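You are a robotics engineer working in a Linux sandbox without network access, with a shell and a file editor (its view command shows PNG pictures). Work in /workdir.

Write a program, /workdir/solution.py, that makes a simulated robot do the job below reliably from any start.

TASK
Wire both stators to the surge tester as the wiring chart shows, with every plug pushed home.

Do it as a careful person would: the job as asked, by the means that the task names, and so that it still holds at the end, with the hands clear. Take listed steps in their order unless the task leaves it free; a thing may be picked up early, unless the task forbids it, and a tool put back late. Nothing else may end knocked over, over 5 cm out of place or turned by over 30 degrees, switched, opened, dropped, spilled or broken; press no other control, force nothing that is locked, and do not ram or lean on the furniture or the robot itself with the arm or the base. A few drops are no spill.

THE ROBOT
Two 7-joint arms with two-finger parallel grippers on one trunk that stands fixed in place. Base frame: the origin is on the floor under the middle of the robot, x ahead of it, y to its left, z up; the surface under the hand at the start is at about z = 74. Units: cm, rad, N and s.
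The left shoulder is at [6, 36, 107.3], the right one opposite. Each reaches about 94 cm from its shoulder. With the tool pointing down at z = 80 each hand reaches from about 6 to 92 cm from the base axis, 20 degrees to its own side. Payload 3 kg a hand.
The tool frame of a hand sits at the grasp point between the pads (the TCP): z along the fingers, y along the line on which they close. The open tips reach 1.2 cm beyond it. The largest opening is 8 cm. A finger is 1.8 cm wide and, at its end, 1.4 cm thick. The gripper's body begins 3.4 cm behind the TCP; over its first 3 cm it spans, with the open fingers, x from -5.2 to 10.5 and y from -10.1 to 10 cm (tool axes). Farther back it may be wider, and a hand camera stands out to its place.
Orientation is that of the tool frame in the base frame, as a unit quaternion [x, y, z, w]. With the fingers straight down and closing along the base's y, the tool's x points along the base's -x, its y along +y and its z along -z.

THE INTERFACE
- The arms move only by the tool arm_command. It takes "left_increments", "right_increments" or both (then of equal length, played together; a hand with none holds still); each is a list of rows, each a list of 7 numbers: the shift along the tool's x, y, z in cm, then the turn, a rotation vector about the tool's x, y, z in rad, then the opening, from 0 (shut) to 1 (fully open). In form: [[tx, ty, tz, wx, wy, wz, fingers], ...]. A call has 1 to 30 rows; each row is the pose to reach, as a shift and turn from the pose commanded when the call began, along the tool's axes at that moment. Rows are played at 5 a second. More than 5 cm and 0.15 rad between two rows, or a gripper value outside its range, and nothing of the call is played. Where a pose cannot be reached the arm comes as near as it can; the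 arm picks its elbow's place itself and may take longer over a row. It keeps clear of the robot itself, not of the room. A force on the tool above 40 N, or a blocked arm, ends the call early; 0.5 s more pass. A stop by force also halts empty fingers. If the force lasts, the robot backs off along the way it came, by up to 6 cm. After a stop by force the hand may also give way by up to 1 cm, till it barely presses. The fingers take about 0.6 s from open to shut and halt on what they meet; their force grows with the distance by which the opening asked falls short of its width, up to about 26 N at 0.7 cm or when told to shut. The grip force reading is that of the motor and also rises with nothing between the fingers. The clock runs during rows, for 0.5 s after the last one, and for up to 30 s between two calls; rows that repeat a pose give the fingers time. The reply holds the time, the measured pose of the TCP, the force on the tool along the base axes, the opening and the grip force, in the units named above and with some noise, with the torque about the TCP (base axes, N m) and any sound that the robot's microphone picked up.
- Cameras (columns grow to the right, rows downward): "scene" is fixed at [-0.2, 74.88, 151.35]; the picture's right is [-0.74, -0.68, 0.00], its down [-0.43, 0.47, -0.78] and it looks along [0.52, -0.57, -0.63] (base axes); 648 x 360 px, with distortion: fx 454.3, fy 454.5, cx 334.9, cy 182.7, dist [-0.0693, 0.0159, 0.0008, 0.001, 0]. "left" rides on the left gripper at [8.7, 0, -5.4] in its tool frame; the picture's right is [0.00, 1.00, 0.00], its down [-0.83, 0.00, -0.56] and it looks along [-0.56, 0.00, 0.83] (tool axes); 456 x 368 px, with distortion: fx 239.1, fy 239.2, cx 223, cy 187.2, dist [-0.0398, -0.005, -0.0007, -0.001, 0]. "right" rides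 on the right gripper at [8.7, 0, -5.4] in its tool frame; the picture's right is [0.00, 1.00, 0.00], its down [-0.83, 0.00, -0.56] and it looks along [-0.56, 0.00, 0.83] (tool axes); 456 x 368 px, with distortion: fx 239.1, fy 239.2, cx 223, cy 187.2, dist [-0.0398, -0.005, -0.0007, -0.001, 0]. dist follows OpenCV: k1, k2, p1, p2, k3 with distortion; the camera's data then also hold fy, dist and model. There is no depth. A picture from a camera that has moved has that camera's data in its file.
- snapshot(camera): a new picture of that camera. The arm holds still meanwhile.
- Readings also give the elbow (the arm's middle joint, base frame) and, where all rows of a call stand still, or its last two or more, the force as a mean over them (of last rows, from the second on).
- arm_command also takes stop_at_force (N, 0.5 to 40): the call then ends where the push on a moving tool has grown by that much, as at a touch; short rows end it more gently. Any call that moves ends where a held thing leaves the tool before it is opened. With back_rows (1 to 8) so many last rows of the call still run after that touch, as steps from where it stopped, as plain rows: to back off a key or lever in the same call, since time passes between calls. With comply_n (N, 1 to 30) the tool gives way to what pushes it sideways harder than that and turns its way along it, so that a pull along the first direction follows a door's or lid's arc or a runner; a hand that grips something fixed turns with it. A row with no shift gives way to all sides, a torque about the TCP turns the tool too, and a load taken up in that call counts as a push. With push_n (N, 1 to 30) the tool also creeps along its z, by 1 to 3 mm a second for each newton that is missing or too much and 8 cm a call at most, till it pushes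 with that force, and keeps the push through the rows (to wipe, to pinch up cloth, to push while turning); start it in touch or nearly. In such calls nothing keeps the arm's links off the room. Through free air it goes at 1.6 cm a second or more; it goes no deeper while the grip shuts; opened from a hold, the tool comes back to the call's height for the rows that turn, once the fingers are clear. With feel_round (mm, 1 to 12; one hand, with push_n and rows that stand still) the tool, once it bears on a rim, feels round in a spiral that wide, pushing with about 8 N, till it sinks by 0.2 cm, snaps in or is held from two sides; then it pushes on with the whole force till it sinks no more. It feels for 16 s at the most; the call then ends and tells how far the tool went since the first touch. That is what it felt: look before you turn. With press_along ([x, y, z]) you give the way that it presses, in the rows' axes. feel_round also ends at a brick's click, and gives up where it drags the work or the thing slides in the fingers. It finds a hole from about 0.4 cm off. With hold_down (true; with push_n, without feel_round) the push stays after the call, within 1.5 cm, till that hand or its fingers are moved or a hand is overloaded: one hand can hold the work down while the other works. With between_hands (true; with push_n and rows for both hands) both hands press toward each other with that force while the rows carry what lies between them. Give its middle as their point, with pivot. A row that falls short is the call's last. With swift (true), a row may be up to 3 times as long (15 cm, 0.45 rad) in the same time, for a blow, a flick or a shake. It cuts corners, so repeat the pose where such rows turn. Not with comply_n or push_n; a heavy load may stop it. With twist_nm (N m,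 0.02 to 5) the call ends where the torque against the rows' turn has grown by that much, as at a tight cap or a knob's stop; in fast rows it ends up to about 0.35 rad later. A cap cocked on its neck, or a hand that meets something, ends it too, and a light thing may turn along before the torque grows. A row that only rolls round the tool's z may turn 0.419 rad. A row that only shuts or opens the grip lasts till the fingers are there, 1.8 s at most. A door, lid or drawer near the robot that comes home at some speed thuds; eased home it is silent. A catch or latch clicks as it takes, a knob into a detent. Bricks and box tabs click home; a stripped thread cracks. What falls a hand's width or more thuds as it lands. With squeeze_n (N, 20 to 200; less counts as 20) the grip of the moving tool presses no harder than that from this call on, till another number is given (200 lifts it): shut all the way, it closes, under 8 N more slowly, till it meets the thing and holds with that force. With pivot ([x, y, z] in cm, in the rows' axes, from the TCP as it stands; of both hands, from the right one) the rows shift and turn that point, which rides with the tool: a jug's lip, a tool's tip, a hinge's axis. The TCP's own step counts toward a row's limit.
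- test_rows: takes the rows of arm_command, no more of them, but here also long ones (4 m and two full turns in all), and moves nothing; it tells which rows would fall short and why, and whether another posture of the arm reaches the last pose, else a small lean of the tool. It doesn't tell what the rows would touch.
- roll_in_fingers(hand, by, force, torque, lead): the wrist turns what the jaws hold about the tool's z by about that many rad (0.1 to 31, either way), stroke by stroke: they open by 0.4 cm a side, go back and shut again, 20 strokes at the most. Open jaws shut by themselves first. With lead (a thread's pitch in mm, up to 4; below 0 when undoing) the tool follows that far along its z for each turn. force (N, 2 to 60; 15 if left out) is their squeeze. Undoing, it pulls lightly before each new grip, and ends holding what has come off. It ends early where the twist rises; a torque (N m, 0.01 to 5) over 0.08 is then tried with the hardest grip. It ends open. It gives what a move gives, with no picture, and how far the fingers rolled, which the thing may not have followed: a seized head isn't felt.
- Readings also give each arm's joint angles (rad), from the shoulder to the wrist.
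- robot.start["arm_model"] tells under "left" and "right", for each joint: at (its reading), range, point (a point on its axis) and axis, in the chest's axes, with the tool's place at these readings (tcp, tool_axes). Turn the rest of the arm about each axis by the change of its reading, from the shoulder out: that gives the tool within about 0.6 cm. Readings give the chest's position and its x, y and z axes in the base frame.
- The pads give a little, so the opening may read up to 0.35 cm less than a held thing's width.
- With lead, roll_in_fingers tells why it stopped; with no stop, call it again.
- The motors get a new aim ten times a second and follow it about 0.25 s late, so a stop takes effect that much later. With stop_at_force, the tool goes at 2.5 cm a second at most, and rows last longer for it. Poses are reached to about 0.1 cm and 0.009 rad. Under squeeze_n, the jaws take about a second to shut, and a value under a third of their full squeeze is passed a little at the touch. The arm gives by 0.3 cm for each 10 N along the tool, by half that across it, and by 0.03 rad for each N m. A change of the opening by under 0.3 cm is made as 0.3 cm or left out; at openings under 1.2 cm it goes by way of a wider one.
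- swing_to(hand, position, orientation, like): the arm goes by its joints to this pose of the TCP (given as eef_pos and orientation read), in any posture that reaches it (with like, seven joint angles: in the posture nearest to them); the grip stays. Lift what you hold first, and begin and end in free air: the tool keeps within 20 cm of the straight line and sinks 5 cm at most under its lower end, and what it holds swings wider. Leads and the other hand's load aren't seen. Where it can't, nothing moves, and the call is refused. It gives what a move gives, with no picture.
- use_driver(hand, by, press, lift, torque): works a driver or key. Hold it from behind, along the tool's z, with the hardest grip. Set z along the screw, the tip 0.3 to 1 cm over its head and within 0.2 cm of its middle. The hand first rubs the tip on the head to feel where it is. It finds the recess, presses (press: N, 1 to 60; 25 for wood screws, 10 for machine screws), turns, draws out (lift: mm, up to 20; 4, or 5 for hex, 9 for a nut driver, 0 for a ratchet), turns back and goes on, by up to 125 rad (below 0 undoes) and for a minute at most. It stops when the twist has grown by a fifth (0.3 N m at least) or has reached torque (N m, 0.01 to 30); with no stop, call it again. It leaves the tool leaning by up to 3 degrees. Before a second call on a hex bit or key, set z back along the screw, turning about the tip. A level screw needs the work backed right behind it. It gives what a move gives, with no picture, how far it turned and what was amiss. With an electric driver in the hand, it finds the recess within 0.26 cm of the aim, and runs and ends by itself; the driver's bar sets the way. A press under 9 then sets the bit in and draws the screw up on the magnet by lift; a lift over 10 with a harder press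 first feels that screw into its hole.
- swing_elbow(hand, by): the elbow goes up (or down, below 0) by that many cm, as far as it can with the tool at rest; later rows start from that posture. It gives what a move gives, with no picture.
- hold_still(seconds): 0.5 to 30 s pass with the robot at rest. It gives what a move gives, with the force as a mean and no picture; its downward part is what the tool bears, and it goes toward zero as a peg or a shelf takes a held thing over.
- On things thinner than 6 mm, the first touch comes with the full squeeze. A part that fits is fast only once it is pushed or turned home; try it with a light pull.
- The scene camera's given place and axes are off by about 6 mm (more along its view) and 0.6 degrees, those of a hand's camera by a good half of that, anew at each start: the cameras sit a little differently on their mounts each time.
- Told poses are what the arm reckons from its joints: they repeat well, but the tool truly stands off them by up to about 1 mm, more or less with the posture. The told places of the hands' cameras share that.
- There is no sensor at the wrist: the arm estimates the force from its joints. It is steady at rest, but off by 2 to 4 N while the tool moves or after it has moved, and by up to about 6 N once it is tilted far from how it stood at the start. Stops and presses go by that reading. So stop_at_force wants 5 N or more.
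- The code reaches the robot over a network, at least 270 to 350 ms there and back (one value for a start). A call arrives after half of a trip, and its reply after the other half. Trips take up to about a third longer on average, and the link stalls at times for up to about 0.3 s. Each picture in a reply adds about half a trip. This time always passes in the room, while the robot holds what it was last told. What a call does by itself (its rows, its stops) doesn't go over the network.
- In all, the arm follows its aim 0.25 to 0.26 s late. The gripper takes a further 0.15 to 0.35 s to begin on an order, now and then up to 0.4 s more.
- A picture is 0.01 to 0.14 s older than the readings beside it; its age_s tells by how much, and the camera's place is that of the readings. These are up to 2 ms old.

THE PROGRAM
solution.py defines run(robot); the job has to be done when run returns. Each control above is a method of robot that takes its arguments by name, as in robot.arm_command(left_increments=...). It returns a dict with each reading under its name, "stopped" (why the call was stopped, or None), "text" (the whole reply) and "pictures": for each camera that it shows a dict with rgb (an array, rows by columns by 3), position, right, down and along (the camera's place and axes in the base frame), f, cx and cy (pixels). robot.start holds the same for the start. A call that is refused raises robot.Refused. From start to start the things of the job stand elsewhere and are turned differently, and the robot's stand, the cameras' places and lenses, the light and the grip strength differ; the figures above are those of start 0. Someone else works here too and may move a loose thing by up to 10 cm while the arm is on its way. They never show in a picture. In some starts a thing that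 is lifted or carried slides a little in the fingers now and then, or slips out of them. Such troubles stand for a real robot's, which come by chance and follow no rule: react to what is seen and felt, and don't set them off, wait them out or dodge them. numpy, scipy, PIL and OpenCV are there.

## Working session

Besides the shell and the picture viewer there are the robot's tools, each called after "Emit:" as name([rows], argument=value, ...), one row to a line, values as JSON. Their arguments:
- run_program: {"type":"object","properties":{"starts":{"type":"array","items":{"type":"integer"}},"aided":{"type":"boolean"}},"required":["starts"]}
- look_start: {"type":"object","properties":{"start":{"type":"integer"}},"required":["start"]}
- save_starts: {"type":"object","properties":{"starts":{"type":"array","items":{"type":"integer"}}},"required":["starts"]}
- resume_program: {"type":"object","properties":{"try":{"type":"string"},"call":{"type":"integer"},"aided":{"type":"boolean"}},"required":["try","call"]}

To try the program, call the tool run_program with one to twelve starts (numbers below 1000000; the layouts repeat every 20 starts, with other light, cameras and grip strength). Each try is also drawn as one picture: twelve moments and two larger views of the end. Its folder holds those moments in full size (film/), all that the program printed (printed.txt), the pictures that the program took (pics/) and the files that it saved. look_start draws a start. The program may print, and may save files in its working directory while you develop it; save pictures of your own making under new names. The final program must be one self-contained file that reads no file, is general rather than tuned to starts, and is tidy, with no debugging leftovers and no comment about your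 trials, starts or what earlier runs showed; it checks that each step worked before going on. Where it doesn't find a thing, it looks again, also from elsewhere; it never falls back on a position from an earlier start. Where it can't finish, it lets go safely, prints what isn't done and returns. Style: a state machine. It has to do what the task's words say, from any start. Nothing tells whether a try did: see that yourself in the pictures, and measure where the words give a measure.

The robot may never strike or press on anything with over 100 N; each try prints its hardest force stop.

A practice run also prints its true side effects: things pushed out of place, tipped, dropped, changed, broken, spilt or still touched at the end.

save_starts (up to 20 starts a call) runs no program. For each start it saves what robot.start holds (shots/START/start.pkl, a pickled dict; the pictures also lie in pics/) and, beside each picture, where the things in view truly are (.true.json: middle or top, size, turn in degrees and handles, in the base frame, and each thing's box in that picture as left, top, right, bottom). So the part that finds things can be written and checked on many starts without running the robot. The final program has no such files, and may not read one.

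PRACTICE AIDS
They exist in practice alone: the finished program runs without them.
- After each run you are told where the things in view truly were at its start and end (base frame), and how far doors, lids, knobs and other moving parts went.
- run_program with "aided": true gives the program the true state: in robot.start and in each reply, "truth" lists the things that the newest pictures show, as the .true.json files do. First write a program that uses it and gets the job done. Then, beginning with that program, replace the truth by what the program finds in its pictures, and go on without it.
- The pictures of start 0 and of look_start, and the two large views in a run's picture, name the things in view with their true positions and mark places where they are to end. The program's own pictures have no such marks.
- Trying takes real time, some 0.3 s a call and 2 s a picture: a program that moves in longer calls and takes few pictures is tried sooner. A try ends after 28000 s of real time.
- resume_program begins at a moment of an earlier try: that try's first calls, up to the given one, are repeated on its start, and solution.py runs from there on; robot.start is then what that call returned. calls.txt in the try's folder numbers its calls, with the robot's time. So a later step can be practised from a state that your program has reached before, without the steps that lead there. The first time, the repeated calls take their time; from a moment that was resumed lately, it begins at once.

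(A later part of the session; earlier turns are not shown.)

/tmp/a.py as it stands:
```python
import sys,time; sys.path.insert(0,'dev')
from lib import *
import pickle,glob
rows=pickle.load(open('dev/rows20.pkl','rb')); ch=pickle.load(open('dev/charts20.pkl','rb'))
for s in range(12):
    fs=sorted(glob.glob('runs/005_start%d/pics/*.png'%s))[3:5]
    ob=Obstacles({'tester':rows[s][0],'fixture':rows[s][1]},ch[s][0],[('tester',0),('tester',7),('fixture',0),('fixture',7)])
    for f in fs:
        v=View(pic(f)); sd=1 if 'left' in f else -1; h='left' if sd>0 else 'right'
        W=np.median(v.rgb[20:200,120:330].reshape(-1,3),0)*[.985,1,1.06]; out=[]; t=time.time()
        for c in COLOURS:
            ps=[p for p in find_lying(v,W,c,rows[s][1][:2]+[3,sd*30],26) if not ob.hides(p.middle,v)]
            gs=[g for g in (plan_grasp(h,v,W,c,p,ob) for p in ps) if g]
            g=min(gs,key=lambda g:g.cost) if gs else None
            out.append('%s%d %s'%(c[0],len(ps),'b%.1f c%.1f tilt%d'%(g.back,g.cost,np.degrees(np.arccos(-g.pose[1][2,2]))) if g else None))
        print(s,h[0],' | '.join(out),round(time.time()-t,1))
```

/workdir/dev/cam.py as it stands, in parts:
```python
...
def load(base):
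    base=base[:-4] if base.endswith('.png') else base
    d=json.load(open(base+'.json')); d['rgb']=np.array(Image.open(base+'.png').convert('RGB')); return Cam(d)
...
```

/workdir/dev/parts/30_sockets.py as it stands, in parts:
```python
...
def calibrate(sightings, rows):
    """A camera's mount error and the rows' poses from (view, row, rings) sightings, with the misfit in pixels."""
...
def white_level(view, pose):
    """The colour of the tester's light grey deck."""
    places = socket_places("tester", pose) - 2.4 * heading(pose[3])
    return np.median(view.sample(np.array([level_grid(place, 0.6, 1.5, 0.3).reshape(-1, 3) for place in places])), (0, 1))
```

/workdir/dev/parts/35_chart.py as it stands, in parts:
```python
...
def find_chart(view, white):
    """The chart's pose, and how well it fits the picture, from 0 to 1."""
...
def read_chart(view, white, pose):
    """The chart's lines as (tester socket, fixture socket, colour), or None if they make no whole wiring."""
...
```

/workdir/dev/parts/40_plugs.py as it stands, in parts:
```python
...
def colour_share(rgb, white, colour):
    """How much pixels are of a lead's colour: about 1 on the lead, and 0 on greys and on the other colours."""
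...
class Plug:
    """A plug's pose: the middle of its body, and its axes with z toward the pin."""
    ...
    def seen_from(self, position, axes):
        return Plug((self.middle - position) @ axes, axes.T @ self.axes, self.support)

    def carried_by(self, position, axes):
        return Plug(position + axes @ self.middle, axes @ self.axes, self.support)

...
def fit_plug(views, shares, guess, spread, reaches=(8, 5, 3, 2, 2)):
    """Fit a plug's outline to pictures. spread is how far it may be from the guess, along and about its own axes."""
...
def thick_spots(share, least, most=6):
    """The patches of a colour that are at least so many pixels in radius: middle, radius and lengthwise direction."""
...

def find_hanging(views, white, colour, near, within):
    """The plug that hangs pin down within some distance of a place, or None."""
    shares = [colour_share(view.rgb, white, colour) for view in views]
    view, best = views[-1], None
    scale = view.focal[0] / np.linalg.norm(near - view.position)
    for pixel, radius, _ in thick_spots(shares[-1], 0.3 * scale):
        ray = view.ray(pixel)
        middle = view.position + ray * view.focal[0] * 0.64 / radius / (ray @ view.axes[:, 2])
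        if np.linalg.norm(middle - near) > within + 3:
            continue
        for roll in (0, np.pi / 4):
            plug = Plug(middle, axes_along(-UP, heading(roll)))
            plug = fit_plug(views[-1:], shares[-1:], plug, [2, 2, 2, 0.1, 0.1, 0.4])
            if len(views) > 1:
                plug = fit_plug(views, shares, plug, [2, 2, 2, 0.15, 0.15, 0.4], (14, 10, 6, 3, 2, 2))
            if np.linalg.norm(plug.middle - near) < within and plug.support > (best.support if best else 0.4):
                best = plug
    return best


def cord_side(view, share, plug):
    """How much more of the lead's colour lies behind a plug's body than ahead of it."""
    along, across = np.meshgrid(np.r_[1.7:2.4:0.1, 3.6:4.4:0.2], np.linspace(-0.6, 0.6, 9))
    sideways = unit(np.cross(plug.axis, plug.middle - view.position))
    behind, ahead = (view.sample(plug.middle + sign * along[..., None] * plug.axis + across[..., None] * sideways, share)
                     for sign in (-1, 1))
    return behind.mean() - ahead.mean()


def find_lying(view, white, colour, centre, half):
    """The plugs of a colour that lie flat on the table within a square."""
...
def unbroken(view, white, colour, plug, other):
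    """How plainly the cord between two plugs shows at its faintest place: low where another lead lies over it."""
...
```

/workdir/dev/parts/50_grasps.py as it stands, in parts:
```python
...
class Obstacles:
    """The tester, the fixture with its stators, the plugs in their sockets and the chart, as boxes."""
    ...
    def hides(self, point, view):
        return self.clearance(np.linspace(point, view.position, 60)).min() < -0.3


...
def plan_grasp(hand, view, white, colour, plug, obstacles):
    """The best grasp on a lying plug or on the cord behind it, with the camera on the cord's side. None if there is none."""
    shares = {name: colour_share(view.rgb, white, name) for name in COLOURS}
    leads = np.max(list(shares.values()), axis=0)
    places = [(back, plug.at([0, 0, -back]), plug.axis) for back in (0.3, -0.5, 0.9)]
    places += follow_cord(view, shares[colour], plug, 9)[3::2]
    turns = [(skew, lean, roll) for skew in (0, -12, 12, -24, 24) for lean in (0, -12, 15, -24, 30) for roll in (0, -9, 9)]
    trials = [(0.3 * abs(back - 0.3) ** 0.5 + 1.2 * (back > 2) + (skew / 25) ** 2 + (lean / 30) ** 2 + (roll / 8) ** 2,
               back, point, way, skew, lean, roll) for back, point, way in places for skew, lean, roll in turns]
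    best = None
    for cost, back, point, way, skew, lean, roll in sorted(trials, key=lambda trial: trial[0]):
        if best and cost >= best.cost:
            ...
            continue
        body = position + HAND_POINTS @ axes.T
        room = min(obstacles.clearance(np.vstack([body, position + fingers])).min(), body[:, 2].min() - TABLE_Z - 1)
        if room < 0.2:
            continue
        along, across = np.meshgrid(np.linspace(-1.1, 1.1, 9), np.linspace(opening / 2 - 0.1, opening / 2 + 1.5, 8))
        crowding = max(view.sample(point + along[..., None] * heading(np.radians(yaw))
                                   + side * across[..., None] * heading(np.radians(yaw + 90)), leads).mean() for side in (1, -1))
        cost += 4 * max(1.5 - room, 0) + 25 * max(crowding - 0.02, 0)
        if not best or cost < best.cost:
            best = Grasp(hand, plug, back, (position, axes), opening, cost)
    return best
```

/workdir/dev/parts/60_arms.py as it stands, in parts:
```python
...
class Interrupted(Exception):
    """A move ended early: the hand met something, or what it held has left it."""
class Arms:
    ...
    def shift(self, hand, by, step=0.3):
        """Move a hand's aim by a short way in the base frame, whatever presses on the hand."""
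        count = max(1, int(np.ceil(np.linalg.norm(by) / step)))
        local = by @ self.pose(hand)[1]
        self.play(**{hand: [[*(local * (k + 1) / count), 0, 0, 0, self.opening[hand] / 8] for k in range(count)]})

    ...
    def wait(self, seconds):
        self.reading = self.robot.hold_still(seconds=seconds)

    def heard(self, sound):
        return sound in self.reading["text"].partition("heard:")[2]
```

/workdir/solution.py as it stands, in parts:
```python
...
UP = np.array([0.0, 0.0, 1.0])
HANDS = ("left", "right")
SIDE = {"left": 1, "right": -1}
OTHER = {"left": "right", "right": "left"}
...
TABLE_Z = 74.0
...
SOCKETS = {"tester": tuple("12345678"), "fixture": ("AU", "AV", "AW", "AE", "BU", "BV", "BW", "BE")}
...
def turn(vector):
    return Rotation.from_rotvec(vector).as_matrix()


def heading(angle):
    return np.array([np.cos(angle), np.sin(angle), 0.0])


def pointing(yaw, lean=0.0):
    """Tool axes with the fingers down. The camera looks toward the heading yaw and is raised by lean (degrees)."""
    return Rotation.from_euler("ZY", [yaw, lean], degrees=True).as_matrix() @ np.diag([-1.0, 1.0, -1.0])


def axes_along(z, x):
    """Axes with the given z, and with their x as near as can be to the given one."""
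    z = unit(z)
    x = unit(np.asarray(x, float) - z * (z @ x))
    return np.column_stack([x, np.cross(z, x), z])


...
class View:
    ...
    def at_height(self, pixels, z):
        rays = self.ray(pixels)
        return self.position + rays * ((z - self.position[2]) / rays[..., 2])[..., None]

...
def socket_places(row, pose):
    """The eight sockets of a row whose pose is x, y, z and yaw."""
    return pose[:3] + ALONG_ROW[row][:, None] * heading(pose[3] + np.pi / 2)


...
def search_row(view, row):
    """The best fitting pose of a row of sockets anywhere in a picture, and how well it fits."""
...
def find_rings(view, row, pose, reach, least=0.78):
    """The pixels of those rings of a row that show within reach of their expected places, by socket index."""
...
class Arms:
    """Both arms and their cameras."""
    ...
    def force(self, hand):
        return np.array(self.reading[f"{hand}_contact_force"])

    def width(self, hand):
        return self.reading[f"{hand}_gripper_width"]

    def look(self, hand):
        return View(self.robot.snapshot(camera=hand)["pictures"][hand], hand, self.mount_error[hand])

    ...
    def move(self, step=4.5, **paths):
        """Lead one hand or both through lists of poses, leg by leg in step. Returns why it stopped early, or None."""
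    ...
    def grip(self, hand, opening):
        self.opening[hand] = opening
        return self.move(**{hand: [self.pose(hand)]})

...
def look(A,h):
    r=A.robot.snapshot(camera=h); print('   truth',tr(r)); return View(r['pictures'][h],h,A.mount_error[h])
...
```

```bash
cd /workdir; sed -i 's/    leads = np.max(list(shares.values()), axis=0)/    leads = np.maximum(np.max(list(shares.values()), axis=0) - 0.25, 0)/; s/25 \* max(crowding - 0.02, 0)/35 * crowding/' dev/parts/50_grasps.py; sed -i 's/np.arccos(-g.pose\[1\]\[2,2\])/np.arccos(min(1,-g.pose[1][2,2]))/' /tmp/a.py; python3 /tmp/a.py
cat > dev/parts/70_job.py <<'E'


# ---------------------------------------------------------------- the job

LEAN = 26
UPRIGHT = pointing(180, LEAN)
# Where a hand holds a plug for plugging in, in the tool's axes.
HELD = Plug([-0.1, 0, 1.0], UPRIGHT.T @ axes_along(-UP, heading(0)))
HAND_OVER = np.array([58.0, 0.0, 100.3])
LEAD_DROP = 39.0


class GiveUp(Exception):
    """The job can't go on."""


def plugging_pose(held, tip):
    """The tool's pose that stands a held plug upright with its tip at a place."""
    axes = turn(np.cross(UPRIGHT @ held.axis, -UP)) @ UPRIGHT
    return tip - axes @ held.tip, axes


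class Job:
    """The state machine: each state is a method that returns the next one."""

    def __init__(self, robot):
        self.arms = Arms(robot)
        self.rows, self.white = {}, {}
        self.chart, self.to_do = None, []
        self.filled = {}
        self.link, self.grasp = None, None
        self.held = {}
        self.failures = 0

    def run(self, state):
        while state:
            try:
                state = state()
            except Interrupted as reason:
                self.note_failure(reason)
                state = self.take_stock

    def note_failure(self, reason):
        self.failures += 1
        if self.failures > 8:
            raise GiveUp(str(reason))

    # ------------------------------------------------------------ what is known

    @property
    def colour(self):
        return self.link[2]

    @property
    def ends(self):
        return [("tester", self.link[0]), ("fixture", self.link[1])]

    def socket(self, hand, end):
        return socket_places(end[0], self.rows[hand][end[0]])[end[1]]

    def beside(self, hand, offset):
        """A place counted from the middle of the tester's row, with y toward the hand's own side."""
        return np.r_[self.rows[hand]["tester"][:2], 0] + np.multiply(offset, (1, SIDE[hand], 1))

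    def over_leads(self, hand):
        return self.beside(hand, (-6, 24, 100)), pointing(-90 * SIDE[hand], 28)

    def obstacles(self, hand):
        return Obstacles(self.rows[hand], self.chart, self.filled)

    def holds(self, hand):
        return self.arms.opening[hand] == 0 and self.arms.width(hand) > 0.15

    def share(self, view):
        return colour_share(view.rgb, self.white[view.hand], self.colour)

    # ------------------------------------------------------------ getting to know the bench

    def survey(self):
        for hand in HANDS:
            self.arms.opening[hand] = 8
            self.arms.move(**{OTHER[hand]: [(np.array([46, -42 * SIDE[hand], 112]), pointing(90 * SIDE[hand], 28))]})
            self.measure_rows(hand)
        return self.study_chart

    def measure_rows(self, hand):
        """Find both rows of sockets with a hand's camera, and from several sides learn how the camera sits."""
        side = SIDE[hand]
        for place in ((52, -3, 104), (60, -10, 104), (46, 8, 106), (64, 10, 108), (46, -16, 106)):
            self.arms.move(**{hand: [(np.array(place, float), pointing(-170 * side, 30))]})
            view = self.arms.look(hand)
            found = {row: search_row(view, row) for row in SOCKETS}
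            if min(fit for _, fit in found.values()) > 0.74:
                break
        else:
            raise GiveUp("the sockets were not found")
        rows = {row: pose for row, (pose, _) in found.items()}
        middle, sightings = (rows["tester"][:3] + rows["fixture"][:3]) / 2 * (1, 1, 0), []
        stations = [None, ((-5, 7, 89), 180, 30), ((-5, -7, 89), 180, 30), ((-3, 0, 95), 135, 52), ((0, 3, 94), 80, 10),
                    ((0, 0, 93), 25, 10)]
        for station in stations:
            if station:
                offset, yaw, lean = station
                self.arms.move(**{hand: [(middle + np.multiply(offset, (1, side, 1)), pointing(-yaw * side, lean))]})
                view = self.arms.look(hand)
            sightings += [(view, row, find_rings(view, row, rows[row], 1.1)) for row in SOCKETS]
            self.arms.mount_error[hand], rows, misfit = calibrate(sightings, rows)
        if misfit > 0.6 or sum(len(rings) for _, _, rings in sightings) < 30:
            raise GiveUp("the sockets could not be measured")
        self.rows[hand], self.white[hand] = rows, white_level(sightings[0][0], rows["tester"])
        self.arms.move(**{hand: [(middle + (0, 8 * side, 104), pointing(-60 * side, 20))]})

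    def study_chart(self):
        for offset, lean in (((-2, 33, 106), 68), ((0, 27, 104), 76), ((-6, 38, 112), 60), ((0, -25, 112), 60)):
            self.arms.move(left=[(self.beside("left", offset), pointing(180, lean))], right=[self.over_leads("right")])
            view = self.arms.look("left")
            self.chart, fit = find_chart(view, self.white["left"])
            wiring = fit > 0.45 and read_chart(view, self.white["left"], self.chart)
            if wiring:
                self.to_do = wiring
                return self.choose_lead
        raise GiveUp("the chart could not be read")

    # ------------------------------------------------------------ taking a lead from the table

    def take_stock(self):
        """Choose the next step by what the hands still hold."""
        self.held = {hand: plug for hand, plug in self.held.items() if self.holds(hand)}
        if self.grasp and not self.holds(self.grasp.hand):
            self.grasp = None
        holding = len(self.held) + bool(self.grasp)
        if self.link and any(end in self.filled for end in self.ends):
            return self.plug_in if holding else self.unplug
        if holding == 2:
            return self.hand_over if self.grasp else self.bring_down
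        return self.hang_up if holding else self.choose_lead

    def lying_plugs(self, view, colour, centre, half):
        obstacles = self.obstacles(view.hand)
        return [plug for plug in find_lying(view, self.white[view.hand], colour, centre, half)
                if not obstacles.hides(plug.middle, view)]

    def best_grasp(self, view, colour, plugs):
        grasps = [plan_grasp(view.hand, view, self.white[view.hand], colour, plug, self.obstacles(view.hand)) for plug in plugs]
        return min(filter(None, grasps), key=lambda grasp: grasp.cost, default=None)

    def choose_lead(self):
        if not self.to_do:
            return self.inspect
        self.arms.opening = {hand: 0.5 for hand in HANDS}
        self.arms.move(**{hand: [self.over_leads(hand)] for hand in HANDS})
        views = [self.arms.look(hand) for hand in HANDS]
        options = []
        for view in views:
            for colour in {link[2] for link in self.to_do}:
                rank, link = next((k, link) for k, link in enumerate(self.to_do) if link[2] == colour)
                plugs = self.lying_plugs(view, colour, view.at_height(view.centre, TABLE_Z), 32)
                plain = unbroken(view, self.white[view.hand], colour, *plugs[:2]) if len(plugs) > 1 else 0.0
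                grasp = self.best_grasp(view, colour, plugs)
                if grasp:
                    options.append((rank + 0.3 * grasp.cost + 40 * max(0.15 - plain, 0), link, grasp))
        if not options:
            raise GiveUp("no lead was found")
        _, self.link, grasp = min(options, key=lambda option: option[0])
        return lambda: self.pick_up(grasp)

    def pick_up(self, grasp):
        hand = grasp.hand
        self.arms.opening[hand] = grasp.opening
        position, axes = grasp.pose
        self.arms.move(**{hand: [(np.r_[position[:2], 94], axes), (position + 6 * UP, axes)]})
        view = self.arms.look(hand)
        grasp = self.best_grasp(view, self.colour, self.lying_plugs(view, self.colour, grasp.plug.middle, 4))
        if grasp:
            position, axes = grasp.pose
            self.arms.opening[hand] = grasp.opening
            self.arms.move(step=2, **{hand: [(position + 5 * UP, axes), (position + UP, axes)]})
            self.arms.move(step=0.5, **{hand: [grasp.pose]})
            self.arms.grip(hand, 0)
            if self.holds(hand):
                self.grasp = grasp
                return self.hang_up
            self.arms.grip(hand, grasp.opening)
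        self.note_failure("a lead could not be picked up")
        self.arms.move(**{hand: [(np.r_[position[:2], 94], axes)]})
        return self.choose_lead

    # ------------------------------------------------------------ getting both plugs upright into the hands

    @staticmethod
    def watching(hand, place):
        return place + (-13, 3 * SIDE[hand], 3), pointing(180, 60)

    def hang_up(self):
        """Raise the held end of the lead until the other plug hangs free in front of the other hand."""
        holder = self.grasp.hand if self.grasp else next(iter(self.held))
        taker, side = OTHER[holder], SIDE[holder]
        position, axes = self.arms.pose(holder)
        self.arms.opening[taker] = 7
        if self.grasp:
            top = HAND_OVER + (0, 2 * side, LEAD_DROP - self.grasp.back)
            outward = np.r_[min(position[0], 70), position[1], 0] + 4 * axes[:, 0] * (1, 1, 0)
            path = [(top, pointing(-90 * side, -80))]
            if position[2] < 110:
                path[:0] = [(position + 8 * UP, axes), (outward + 102 * UP, axes), (outward + 122 * UP, pointing(-90 * side, -40))]
            near = HAND_OVER + (0, side, 0)
        else:
            path = [(np.r_[position[:2], max(position[2], 112)], axes), (HAND_OVER + (-5, 4 * side, 33), UPRIGHT)]
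            near = HAND_OVER + (-3, 0, 3)
        waiting = HAND_OVER + (-15, -22 * side, 9), pointing(160 * side, 45)
        self.arms.move(step=3.2, **{holder: path, taker: [waiting]})
        return lambda: self.take_hanging(taker, near)

    def watch(self, hand, near):
        """The hanging plug, once it has stopped swinging. None if it doesn't show."""
        for place in (near, near + (-4, 0, 8), near + (4, -8 * SIDE[hand], 0), near + (-4, 8 * SIDE[hand], -3)):
            self.arms.move(**{hand: [self.watching(hand, place)]})
            last, missed = None, 0
            for _ in range(14):
                plug = find_hanging([self.arms.look(hand)], self.white[hand], self.colour, place, 12)
                if plug and last and np.linalg.norm(plug.middle - last.middle) < 0.5:
                    return plug
                missed += plug is None
                if missed > 1 and not last:
                    break
                if plug and last:
                    self.arms.wait(2)
                    plug = None
                last = plug
            if not self.holds(OTHER[hand]):
                break
        return None

    def take_hanging(self, hand, near):
        side = SIDE[hand]
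        plug = self.watch(hand, near)
        if plug is None:
            raise Interrupted("the hanging plug was not seen")
        level = turn(np.cross(plug.axis, -UP)) @ plug.axes
        roll = (np.degrees(np.arctan2(level[1, 0], level[0, 0])) + 45) % 90 - 45
        frame = turn(np.cross(-UP, plug.axis)) @ turn(np.radians(roll) * UP)
        axes = frame @ UPRIGHT

        def at(offset):
            return plug.middle - axes @ HELD.middle + frame @ np.multiply(offset, (1, side, 1)), axes

        self.arms.move(step=3, **{hand: [at((-9, 5, 1)), at((-3, 5, 0)), at((-2.5, 1.2, 0)), at((0, 1, 0))]})
        for _ in range(3):
            view = self.arms.look(hand)
            seen = find_hanging([view], self.white[hand], self.colour, plug.middle, 5, plug.axes)
            if seen is None:
                break
            error = (seen.middle - plug.middle) @ frame * (1, 1, 0.5)
            plug = Plug(plug.middle + frame @ error, plug.axes)
            if abs(error[0]) < 0.25 and abs(error[1]) < 1.5:
                break
            self.arms.move(step=1.5, **{hand: [at((0, 1, 0))]})
        self.arms.grip(hand, 0)
        held = self.holds(hand) and self.measure_held(self.arms.look(hand), HELD)
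        if held and abs(held.middle[0] - HELD.middle[0]) < 0.9 and 0 < held.middle[2] < 1.9:
            self.held[hand] = held
            return self.take_stock
        self.note_failure("the hanging plug could not be gripped")
        self.arms.grip(hand, 7)
        self.arms.move(step=3, **{hand: [at((-3, 1.5, 0)), at((-3, 5, 0)), at((-9, 5, 1))]})
        return lambda: self.take_hanging(hand, plug.middle)

    def measure_held(self, view, guess):
        """The plug between a hand's fingers, in the tool's axes. None if it doesn't show."""
        pose, share = self.arms.pose(view.hand), self.share(view)
        fits = []
        for slide in (0, -0.6, 0.6):
            axis = guess.axis * (1, 0, 1)
            start = Plug(guess.middle * (1, 0, 1) + slide * axis, axes_along(axis, (1, 0, 0))).carried_by(*pose)
            fits.append(fit_plug([view], [share], start, [0.6, 0.06, 0.6, 0.015, 0.15, 0.15]))
        plug = max(fits, key=lambda fit: fit.support)
        return plug.seen_from(*pose) if plug.support > 0.45 else None

    def hand_over(self):
        """The hand that picked the lead up lowers its end beneath the other hand and lets it hang."""
        giver = self.grasp.hand
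        side = SIDE[giver]

        def at(x, y, z):
            return HAND_OVER + (x, y * side, z)

        rise = self.grasp.back
        start, slanted = self.arms.pose(giver), axes_along([0, -side, -0.5], [1, 0, 0.5])
        self.arms.move(step=3, **{
            OTHER[giver]: [(at(-4, -5, 10), UPRIGHT), (at(-5, -6, 20), UPRIGHT), (at(-5, -5, 28), UPRIGHT), (at(-5, -4, 33), UPRIGHT)],
            giver: [(at(0, 9, 33 - rise), start[1]), (at(0, 12, 25), start[1]),
                    (at(-2, 9, 15 + rise / 2), axes_along([0, -side, -0.3], [1, 0, -1])), (at(-4, 3, 8 + rise), slanted)]})
        self.arms.grip(giver, 4)
        self.grasp = None
        self.arms.move(step=1.5, **{giver: [(at(-8, 10, 9 + rise), slanted)]})
        self.arms.opening[giver] = 7
        return lambda: self.take_hanging(giver, at(-3, 0, 3))

    # ------------------------------------------------------------ plugging in

    def bring_down(self):
        """Bring the two hands, each with its plug, side by side."""
        lower, upper = sorted(HANDS, key=lambda hand: self.arms.pose(hand)[0][2])
        if self.arms.pose(upper)[0][2] > 115:
            self.arms.move(step=3, **{hand: [(HAND_OVER + (-4.5, 8.5 * SIDE[hand], z), UPRIGHT),
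                                             (HAND_OVER + (-4, 11.5 * SIDE[hand], 9), UPRIGHT)]
                                      for hand, z in ((lower, 7), (upper, 23))})
        return self.plug_in

    def plug_in(self):
        free = [end for end in self.ends if end not in self.filled]
        end = free[0]
        if len(free) == 2:
            tester, fixture = (self.socket("left", end) for end in self.ends)
            hand = "left" if tester[1] > fixture[1] else "right"
            other, socket = OTHER[hand], self.socket(hand, end)
            self.arms.move(step=3.5, **{hand: [plugging_pose(self.held[hand], socket + 14 * UP), plugging_pose(self.held[hand], socket + 1.3 * UP)],
                                        other: [plugging_pose(self.held[other], socket + (0, 23 * SIDE[other], 14)),
                                                plugging_pose(self.held[other], socket + (-2, 23 * SIDE[other], 10))]})
        else:
            hand = next(iter(self.held))
            socket = self.socket(hand, end)
            self.arms.move(step=3, **{hand: [plugging_pose(self.held[hand], socket + 10 * UP), plugging_pose(self.held[hand], socket + 1.3 * UP)]})
        if not self.push_home(hand, end):
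            raise GiveUp("a plug would not go in")
        self.filled[end] = self.colour
        self.arms.grip(hand, 2.4)
        del self.held[hand]
        position, axes = self.arms.pose(hand)
        self.arms.move(step=3, **{hand: [(position - 4 * axes[:, 2], axes), (position + (-8, 3 * SIDE[hand], 16), axes),
                                         (position + (-10, 24 * SIDE[hand], 24), axes)]})
        if len(free) == 2:
            return self.take_stock
        self.to_do.remove(self.link)
        self.link, self.failures = None, 0
        return self.choose_lead

    def sight_socket(self, view, end):
        """A socket's place, put right by the empty rings that show around it."""
        row, pose = end[0], self.rows[view.hand][end[0]]
        places = socket_places(row, pose)
        rings = {k: pixel for k, pixel in find_rings(view, row, pose, 0.4, 0.85).items() if (row, k) not in self.filled}
        errors = [view.at_height(pixel, pose[2]) - places[k] for k, pixel in rings.items()]
        return places[end[1]] + (np.median(errors, axis=0) if errors else 0)

    def tip(self, hand):
        return self.held[hand].carried_by(*self.arms.pose(hand)).tip

    def aim(self, hand, place):
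        """Stand the held plug upright with its tip over a place, as nearly as the arm can."""
        for _ in range(3):
            self.arms.move(step=1, **{hand: [plugging_pose(self.held[hand], place)]})
            if np.linalg.norm((self.tip(hand) - place)[:2]) < 0.06:
                break

    def push_home(self, hand, end):
        for miss in ((0, 0), (0.2, 0), (-0.2, 0), (0, 0.2), (0, -0.2)):
            view = self.arms.look(hand)
            self.held[hand] = self.measure_held(view, self.held[hand]) or self.held[hand]
            socket = self.sight_socket(view, end)
            self.aim(hand, socket + (*miss, 0.35))
            aim = depth = socket[2] - self.tip(hand)[2]
            for _ in range(9):
                push = depth + (0.55 if depth > -0.1 else 0.5 - depth) - aim
                self.arms.shift(hand, -max(push, 0.15) * UP)
                aim += max(push, 0.15)
                depth, before = socket[2] - self.tip(hand)[2], depth
                if self.arms.heard("snap"):
                    self.arms.shift(hand, (aim - depth) * UP)
                    return True
                if aim - depth > (0.5 if depth < 0.25 else 0.85) and depth - before < 0.12 or depth > 2.4:
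                    break
            self.arms.shift(hand, (aim + 1.3) * UP, 0.6)
        return False

    def unplug(self):
        raise GiveUp("a plug was lost")

    def inspect(self):
        return None


def run(robot):
    job = Job(robot)
    try:
        job.run(job.survey)
    except GiveUp as reason:
        print("Not done:", reason)
E
python3 - <<'E'
p='/workdir/dev/parts/40_plugs.py'; s=open(p).read()
a=s.index("def find_hanging("); b=s.index("def cord_side")
s=s[:a]+'''def find_hanging(view, white, colour, near, within, axes=None):
    """The plug that hangs pin down within some distance of a place, or None. axes is how it is thought to be turned."""
    share, best = colour_share(view.rgb, white, colour), None
    scale = view.focal[0] / np.linalg.norm(near - view.position)
    for pixel, radius, _ in thick_spots(share, 0.3 * scale):
        ray = view.ray(pixel)
        middle = view.position + ray * view.focal[0] * 0.62 / radius / (ray @ view.axes[:, 2])
        if axes is not None:
            middle = view.position + ray * (near[2] - view.position[2]) / ray[2]
        if np.linalg.norm(middle - near) > within + 3:
            continue
        for guess in [axes_along(-UP, heading(roll)) for roll in (0, np.pi / 4)] if axes is None else [axes]:
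            plug = fit_plug([view], [share], Plug(middle, guess), [2, 2, 2, 0.2, 0.2, 0.4], (10, 8, 5, 3, 2, 2))
            if np.linalg.norm(plug.middle - near) < within and plug.support > (best.support if best else 0.5):
                best = plug
    return best


'''+s[b:]
open(p,'w').write(s)
p='/workdir/dev/parts/70_job.py'; s=open(p).read()
s=s.replace("find_hanging([self.arms.look(hand)],","find_hanging(self.arms.look(hand),").replace("find_hanging([view],","find_hanging(view,")
open(p,'w').write(s)
E
cat > dev/debug.py <<'E'


# ================= practice wrapper (not part of the final program) =================
import pickle, base64, time, traceback
np.set_printoptions(precision=2, suppress=True, linewidth=200)
LOG = open('log.txt', 'w')
class Spy:
    def __init__(s, r, n0=0):
        s.r, s.n, s.start, s.Refused, s.t, s.truth = r, n0, r.start, r.Refused, 0, []
    def __getattr__(s, name):
        def call(**k):
            out = getattr(s.r, name)(**k); s.n += 1; s.t = out.get('t', s.t)
            if 'truth' in out: s.truth = out['truth']
            if name == 'snapshot':
                s.last = 'c%03d_%s' % (s.n, k['camera']); p = out['pictures'][k['camera']]
                log('   pic', s.last)
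            if out.get('stopped'): log('   STOPPED', out['stopped'][:150])
            if 'heard:' in out.get('text', ''): log('   heard', out['text'].partition('heard:')[2][:40].strip())
            return out
        return call
def log(*a):
    print('%d %.0f' % (SPY.n, SPY.t), *a, file=LOG, flush=True)
def truth_near(p, d=3):
    c = [(np.linalg.norm(np.array(t['centre']) - p), t) for t in SPY.truth if 'tilt' in t and 'plug' in t['name']]
    c = min(c, key=lambda x: x[0], default=None)
    return (c[1]['centre'], c[1]['tilt']) if c and c[0] < d else None
def show(p):
    return None if not p else '%s ax%s s%.2f' % (p.middle, p.axis, p.support)
def wrap(owner, name, after):
    f = owner[name] if isinstance(owner, dict) else getattr(owner, name)
    def g(*a, **k):
        out = f(*a, **k); after(out, *a, **k); return out
    g.__name__ = name
    owner.__setitem__(name, g) if isinstance(owner, dict) else setattr(owner, name, g)
G = globals()
wrap(G, 'find_hanging', lambda o, *a: log('   hanging', show(o), o and ('centre', o.at([0, 0, .4]), truth_near(o.middle))))
wrap(G, 'find_chart', lambda o, *a: log('   chart', o))
wrap(G, 'read_chart', lambda o, *a: log('   wiring', o))
wrap(G, 'unbroken', lambda o, v, w, c, *a: log('   unbroken', v.hand, c, round(o, 2)) if o < .3 else None)
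wrap(Job, 'measure_rows', lambda o, j, h: log('   rows', h, j.rows[h], j.arms.mount_error[h] * [1, 1, 1, 100, 100, 100], j.white[h]))
def _held(o, j, v, g):
    w = o and o.carried_by(*j.arms.pose(v.hand))
    log('   held', v.hand, show(o), 'w', j.arms.width(v.hand), o and ('centre', w.at([0, 0, .4]), 'tilt %.0f' % np.degrees(np.arccos(-w.axis[2])), truth_near(w.middle)))
wrap(Job, 'measure_held', _held)
wrap(Job, 'note_failure', lambda o, j, r: log('   FAILURE', str(r)[:100]))
wrap(Job, 'sight_socket', lambda o, j, v, e: (setattr(SPY, 'socket', o), log('   socket', e, o - j.socket(v.hand, e))))
def _shift(o, A, h, by, *a):
    if np.any(by) and h in JOB.held: log('   shift', by, 'tip', JOB.tip(h) - getattr(SPY, 'socket', 0), 'F', A.force(h), truth_near(JOB.tip(h), 5))
wrap(Arms, 'shift', _shift)
wrap(Arms, 'grip', lambda o, A, h, w: log('   grip', h, w, '->', A.width(h), A.reading[h + '_grip_force'], A.pose(h)[0], 'F', A.force(h)))
STATES = {}
def spy_state(name):
    f = getattr(Job, name)
    def g(j, *a):
        d = {k: v for k, v in j.__dict__.items() if k != 'arms'}
        pack = lambda x: ({'_cls': type(x).__name__, **{k: pack(v) for k, v in x.__dict__.items()}} if isinstance(x, (Plug, Grasp)) else
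                          {k: pack(v) for k, v in x.items()} if isinstance(x, dict) else tuple(map(pack, x)) if isinstance(x, tuple) else x)
        STATES[SPY.n, name] = pickle.dumps((pack(d), pack(a), dict(j.arms.opening), j.arms.mount_error, {k: v for k, v in j.arms.reading.items() if k not in ('pictures', 'truth')}))
        pickle.dump(STATES, open('states.pkl', 'wb'))
        extra = (a[0].hand, 'back', a[0].back, 'cost %.1f' % a[0].cost, a[0].pose[0], 'z', a[0].pose[1][:, 2]) if name == 'pick_up' else ''
        log('STATE', name, j.link, *extra)
        if name == 'choose_lead' and len(j.filled) >= 2 * STOP_AFTER: raise GiveUp('practice stop')
        return f(j, *a)
    setattr(Job, name, g)
for n in STATE_NAMES: spy_state(n)
def unpack(x):
    if isinstance(x, dict) and '_cls' in x:
        o = object.__new__(G[x['_cls']]); o.__dict__.update({k: unpack(v) for k, v in x.items() if k != '_cls'}); return o
    return {k: unpack(v) for k, v in x.items()} if isinstance(x, dict) else tuple(map(unpack, x)) if isinstance(x, tuple) else x
_init = Job.__init__
def run(robot):
    global SPY, JOB
    SPY = Spy(robot); t0 = time.time()
    if RESUME:
        n, name, blob = RESUME; d, a, opening, mount, reading = pickle.loads(base64.b64decode(blob))
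        SPY.n = n; SPY.start = reading
    JOB = job = Job(SPY); first = job.survey
    if RESUME:
        job.__dict__.update(unpack(d)); job.arms.opening, job.arms.mount_error = opening, mount
        first = lambda: getattr(job, name)(*unpack(a))
    try:
        job.run(first)
    except GiveUp as reason:
        print('Not done:', reason); log('GIVEUP', reason)
    except Exception:
        print(traceback.format_exc()[-900:]); log(traceback.format_exc())
    print('filled', len(job.filled), 'real', round(time.time() - t0))
E
cat > dev/build.py <<'E'
"""build.py [final] | [stop=N] [resume=run:call:state] [extra=file]"""
import sys,glob,pickle,base64,re
src=''.join(open(f).read() for f in sorted(glob.glob('/workdir/dev/parts/*.py')))
a=dict(x.split('=') if '=' in x else (x,1) for x in sys.argv[1:])
if 'final' not in a:
    res=None
    if 'resume' in a:
        r,n,name=a['resume'].split(':'); S=pickle.load(open(glob.glob('/workdir/runs/%s*/states.pkl'%r)[0],'rb'))
        res=(int(n),name,base64.b64encode(S[int(n),name]).decode())
    names=[n for n in 'survey study_chart take_stock choose_lead pick_up hang_up take_hanging hand_over bring_down plug_in unplug inspect search lay_down put_back'.split() if 'def %s(self'%n in src]
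    src+='\nRESUME=%r\nSTOP_AFTER=%s\nSTATE_NAMES=%r\n'%(res,a.get('stop',99),names)+open('/workdir/dev/debug.py').read()
    if 'extra' in a: src+=open(a['extra']).read()
compile(src,'solution','exec'); open('/workdir/solution.py','w').write(src)
E
python3 dev/build.py stop=2
```

```text
0 l r2 b0.3 c0.1 tilt0 | y2 b0.3 c0.2 tilt11 | b2 b0.3 c0.0 tilt0 | g2 b0.3 c0.2 tilt12 1.2
0 r r2 b0.3 c0.0 tilt0 | y2 b0.9 c1.2 tilt0 | b2 b0.3 c0.2 tilt11 | g2 b0.3 c0.0 tilt0 0.7
1 l r1 b0.3 c0.0 tilt0 | y2 b0.3 c0.0 tilt0 | b2 b0.3 c0.0 tilt0 | g2 b0.3 c0.0 tilt0 0.6
1 r r2 b0.3 c0.2 tilt11 | y2 b0.3 c0.0 tilt0 | b2 b0.3 c0.0 tilt0 | g2 b0.3 c0.0 tilt0 0.5
2 l r2 b0.3 c0.2 tilt0 | y2 b0.3 c3.3 tilt14 | b2 b0.3 c0.0 tilt0 | g2 b0.3 c0.0 tilt0 1.3
2 r r2 b0.3 c0.0 tilt0 | y2 b0.3 c0.0 tilt0 | b2 b0.3 c0.0 tilt0 | g2 b0.3 c0.1 tilt0 0.5
3 l r2 b0.3 c0.0 tilt0 | y2 b0.3 c0.0 tilt0 | b2 b0.3 c0.0 tilt0 | g2 b0.3 c0.0 tilt0 0.7
3 r r2 b0.3 c0.2 tilt12 | y2 b0.3 c0.2 tilt12 | b2 b0.3 c0.0 tilt0 | g2 b0.3 c0.0 tilt0 0.6
4 l r2 b0.3 c0.0 tilt0 | y2 b0.3 c1.0 tilt0 | b2 b0.3 c0.0 tilt0 | g2 b0.3 c0.2 tilt11 0.7
4 r r2 b5.5 c1.9 tilt0 | y2 b0.3 c0.2 tilt11 | b2 b0.3 c0.0 tilt0 | g2 b0.3 c0.0 tilt0 0.9
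5 l r2 b0.3 c0.0 tilt0 | y2 b0.3 c0.2 tilt0 | b2 b0.3 c0.2 tilt12 | g2 b0.3 c0.2 tilt12 0.7
5 r r2 b0.3 c0.0 tilt0 | y2 b0.3 c0.2 tilt12 | b2 b0.3 c0.0 tilt0 | g2 b0.3 c0.0 tilt0 0.5
6 l r2 b0.3 c0.0 tilt0 | y2 b0.3 c0.0 tilt0 | b2 b0.3 c0.0 tilt0 | g2 b0.3 c0.0 tilt0 0.5
6 r r2 b0.3 c0.2 tilt12 | y2 b0.3 c0.0 tilt0 | b2 b0.3 c0.0 tilt0 | g2 b0.3 c0.2 tilt0 0.5
7 l r2 b0.3 c0.0 tilt0 | y2 b0.3 c0.0 tilt0 | b2 b0.3 c0.2 tilt11 | g2 b0.3 c0.0 tilt0 0.7
7 r r2 b0.3 c0.0 tilt0 | y2 b0.3 c0.0 tilt0 | b2 b0.3 c0.2 tilt12 | g2 b0.3 c0.0 tilt0 0.6
8 l r2 b0.3 c0.0 tilt0 | y2 b0.3 c0.0 tilt0 | b2 b0.3 c0.0 tilt0 | g2 b0.3 c0.0 tilt0 0.6
8 r r2 b0.3 c0.0 tilt0 | y2 b0.3 c0.0 tilt0 | b2 b0.3 c0.0 tilt0 | g2 b0.3 c0.0 tilt0 0.6
9 l r2 b0.3 c0.0 tilt0 | y2 b0.3 c0.3 tilt0 | b2 b0.3 c0.0 tilt0 | g1 b0.3 c0.1 tilt0 0.7
9 r r2 b0.3 c0.0 tilt0 | y2 b0.3 c0.0 tilt0 | b2 b4.5 c1.8 tilt0 | g2 b0.3 c0.0 tilt0 1.3
10 l r1 b-0.5 c6.7 tilt0 | y2 b0.3 c0.0 tilt0 | b2 b0.3 c0.0 tilt0 | g2 b0.3 c0.0 tilt0 0.9
10 r r2 b0.3 c0.0 tilt0 | y2 b0.3 c0.1 tilt0 | b2 b0.3 c0.0 tilt0 | g2 b0.9 c0.7 tilt0 0.6
11 l r2 b0.3 c0.0 tilt0 | y2 b0.3 c0.3 tilt0 | b2 b0.9 c0.4 tilt0 | g2 b0.3 c0.0 tilt0 0.9
11 r r2 b0.3 c0.0 tilt0 | y2 b0.3 c0.2 tilt12 | b2 b0.3 c0.2 tilt12 | g2 b0.3 c0.0 tilt0 0.6
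```

Emit:
run_program(starts=[0,5,9,3], aided=true)

```text
start 0: the program ran to its end; ended at 191 s after 116 calls; force stops 8, the hardest at 43 N; side effects: surge plug1a is still touched; surge plug1b is still touched; surge lead red1 is still touched; picture: runs/011_start0/film.png
truly, at the start (base frame, cm): red test lead middle [33.2, 33.9, 74.3]; red plug middle [36.8, 22.9, 74.6], turned 128.0 degrees; red plug middle [40.3, 24.7, 74.6], turned 133.0 degrees; red test lead middle [56.0, -35.0, 74.3]; red plug middle [54.0, -23.6, 74.6], turned 92.0 degrees; red plug middle [58.1, -23.6, 74.6], turned 93.0 degrees; yellow test lead middle [49.2, -39.1, 74.3]; yellow plug middle [46.7, -27.8, 74.6], turned 154.0 degrees; yellow plug middle [49.7, -27.5, 74.6], turned 97.0 degrees; yellow test lead middle [63.1, 32.5, 74.3]; yellow plug middle [61.3, 21.0, 74.6], turned 96.0 degrees; yellow plug middle [65.3, 21.1, 74.6], turned 88.0 degrees; blue test lead middle [72.8, -32.7, 74.3]; blue plug middle [68.2, -22.0, 74.6], turned 97.0 degrees; blue plug middle [72.1, -21.1, 74.6], turned 108.0 degrees; blue test lead middle [47.6, 33.0, 74.3]
truly, at the end (base frame, cm): red test lead middle [33.2, 33.9, 74.3]; red plug middle [36.8, 22.9, 74.6], turned 128.0 degrees; red plug middle [40.3, 24.7, 74.6], turned 133.0 degrees; red test lead middle [58.1, -0.3, 95.8]; red plug middle [56.9, -8.4, 90.6], turned -88.0 degrees; red plug middle [59.1, 12.5, 83.6], turned 89.0 degrees; yellow test lead middle [49.2, -39.1, 74.3]; yellow plug middle [46.7, -27.8, 74.6], turned 154.0 degrees; yellow plug middle [49.7, -27.5, 74.6], turned 97.0 degrees; yellow test lead middle [63.1, 32.5, 74.3]; yellow plug middle [61.3, 21.0, 74.6], turned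 96.0 degrees; yellow plug middle [65.3, 21.1, 74.6], turned 88.0 degrees; blue test lead middle [72.8, -32.7, 74.3]; blue plug middle [68.2, -22.0, 74.6], turned 97.0 degrees; blue plug middle [72.1, -21.1, 74.6], turned 108.0 degrees; blue test lead middle [47.6, 33.0, 74.3]
Not done: stopped in row 3 (left hand): the force on the tool passed its limit at 42 N (the readings are from after the stop); the commanded pose is now the measured one
filled 0 real 320

start 5: the program ran to its end; ended at 418 s after 276 calls; force stops 1, the hardest at 40 N; side effects: none; picture: runs/011_start5/film.png
truly, at the start (base frame, cm): red test lead middle [48.9, 32.6, 74.3]; red plug middle [44.0, 22.1, 74.6], turned 76.0 degrees; red plug middle [47.9, 21.1, 74.6], turned 79.0 degrees; red test lead middle [68.0, -39.1, 74.3]; red plug middle [64.0, -28.3, 74.6], turned 103.0 degrees; red plug middle [68.0, -27.6, 74.6], turned 103.0 degrees; yellow test lead middle [59.7, -32.8, 74.3]; yellow plug middle [55.9, -21.8, 74.6], turned 105.0 degrees; yellow plug middle [59.8, -21.2, 74.6], turned 95.0 degrees; yellow test lead middle [73.5, 33.3, 74.4]; yellow plug middle [75.5, 21.9, 74.6], turned -161.0 degrees; yellow plug middle [79.4, 23.3, 74.6], turned -161.0 degrees; blue test lead middle [77.9, -38.3, 74.3]; blue plug middle [73.0, -27.8, 74.6], turned 98.0 degrees; blue plug middle [76.9, -26.8, 74.6], turned 110.0 degrees; blue test lead middle [63.6, 32.0, 74.3]
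truly, at the end (base frame, cm): red test lead middle [60.1, 6.8, 84.2]; red plug middle [68.8, 9.0, 80.1], turned -90.0 degrees; red plug middle [60.4, -2.5, 81.1], turned 90.0 degrees; red test lead middle [65.9, 16.7, 81.3]; red plug middle [60.4, 13.9, 81.1], turned 90.0 degrees; red plug middle [69.0, 12.8, 80.1], turned 0.0 degrees; yellow test lead middle [59.7, -32.8, 74.3]; yellow plug middle [55.9, -21.8, 74.6], turned 105.0 degrees; yellow plug middle [59.8, -21.2, 74.6], turned 95.0 degrees; yellow test lead middle [73.5, 33.3, 74.4]; yellow plug middle [75.5, 21.9, 74.6], turned -161.0 degrees; yellow plug middle [79.4, 23.3, 74.6], turned -161.0 degrees; blue test lead middle [77.9, -38.3, 74.3]; blue plug middle [73.0, -27.8, 74.6], turned 98.0 degrees; blue plug middle [76.9, -26.8, 74.6], turned 110.0 degrees; blue test lead middle [63.6, 32.0, 74.3]
Not done: practice stop
filled 4 real 714

start 9: the program ran to its end; ended at 294 s after 191 calls; force stops 3, the hardest at 937 N; side effects: surge plug0b is still touched; surge plug0a is still touched; surge lead red0 is still touched; picture: runs/011_start9/film.png
truly, at the start (base frame, cm): red test lead middle [56.1, 32.8, 74.3]; red plug middle [54.3, 21.3, 74.6], turned 93.0 degrees; red plug middle [58.3, 21.4, 74.6], turned 95.0 degrees; red test lead middle [69.2, -42.1, 74.6]; red plug middle [67.4, -30.3, 74.6], turned -117.0 degrees; red plug middle [72.6, -31.0, 74.6], turned -100.0 degrees; yellow test lead middle [64.5, -42.1, 74.3]; yellow plug middle [60.6, -31.2, 74.6], turned 108.0 degrees; yellow plug middle [64.5, -30.5, 74.6], turned 94.0 degrees; yellow test lead middle [81.3, 28.3, 74.3]; yellow plug middle [76.6, 17.7, 74.6], turned 81.0 degrees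; yellow plug middle [80.5, 16.7, 74.6], turned 73.0 degrees; blue test lead middle [71.8, -40.1, 74.6]; blue plug middle [78.0, -30.6, 74.6], turned -39.0 degrees; blue plug middle [79.9, -31.9, 74.6], turned -27.0 degrees; blue test lead middle [62.3, 30.9, 74.3]
truly, at the end (base frame, cm): red test lead middle [54.1, -0.5, 123.9]; red plug middle [54.8, 12.0, 118.4], turned 28.0 degrees; red plug middle [53.2, -4.1, 131.3], turned 88.0 degrees; red test lead middle [69.2, -42.1, 74.6]; red plug middle [67.4, -30.3, 74.6], turned -117.0 degrees; red plug middle [72.6, -31.0, 74.6], turned -100.0 degrees; yellow test lead middle [64.5, -42.1, 74.3]; yellow plug middle [60.6, -31.2, 74.6], turned 108.0 degrees; yellow plug middle [64.5, -30.5, 74.6], turned 94.0 degrees; yellow test lead middle [81.3, 28.3, 74.3]; yellow plug middle [76.6, 17.7, 74.6], turned 81.0 degrees; yellow plug middle [80.5, 16.7, 74.6], turned 73.0 degrees; blue test lead middle [71.8, -40.1, 74.6]; blue plug middle [78.0, -30.6, 74.6], turned -39.0 degrees; blue plug middle [79.9, -31.9, 74.6], turned -27.0 degrees; blue test lead middle [62.3, 30.9, 74.3]
Not done: the hanging plug could not be gripped
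filled 0 real 480

start 3: the program ran to its end; ended at 308 s after 183 calls; force stops 0; side effects: none; picture: runs/011_start3/film.png
truly, at the start (base frame, cm): red test lead middle [42.0, 21.6, 74.3]; red plug middle [42.7, 10.0, 74.6], turned 105.0 degrees; red plug middle [46.6, 11.0, 74.6], turned 107.0 degrees; red test lead middle [59.9, -48.4, 74.3]; red plug middle [57.8, -37.0, 74.6], turned 93.0 degrees; red plug middle [61.8, -37.0, 74.6], turned 93.0 degrees; yellow test lead middle [52.9, -48.6, 74.3]; yellow plug middle [50.5, -37.2, 74.6], turned 98.0 degrees; yellow plug middle [54.5, -37.0, 74.6], turned 88.0 degrees; yellow test lead middle [74.1, 22.0, 74.3]; yellow plug middle [69.9, 11.2, 74.6], turned 83.0 degrees; yellow plug middle [73.8, 10.4, 74.6], turned 75.0 degrees; blue test lead middle [73.7, -51.9, 74.3]; blue plug middle [71.6, -40.5, 74.6], turned 83.0 degrees; blue plug middle [75.6, -40.5, 74.6], turned 95.0 degrees; blue test lead middle [54.0, 19.8, 74.3]
truly, at the end (base frame, cm): red test lead middle [60.9, -0.9, 80.5]; red plug middle [63.7, -2.2, 80.1], turned 91.0 degrees; red plug middle [56.3, -1.9, 81.1], turned -179.0 degrees; red test lead middle [60.0, -13.0, 83.2]; red plug middle [63.7, -6.0, 80.1], turned 90.0 degrees; red plug middle [55.5, -18.3, 81.1], turned -8.0 degrees; yellow test lead middle [52.9, -48.6, 74.3]; yellow plug middle [50.5, -37.2, 74.6], turned 98.0 degrees; yellow plug middle [54.5, -37.0, 74.6], turned 88.0 degrees; yellow test lead middle [74.1, 22.0, 74.3]; yellow plug middle [69.9, 11.2, 74.6], turned 83.0 degrees; yellow plug middle [73.8, 10.4, 74.6], turned 75.0 degrees; blue test lead middle [73.7, -51.9, 74.3]; blue plug middle [71.6, -40.5, 74.6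], turned 83.0 degrees; blue plug middle [75.6, -40.5, 74.6], turned 95.0 degrees; blue test lead middle [54.0, 19.8, 74.3]
Not done: practice stop
filled 4 real 458
```

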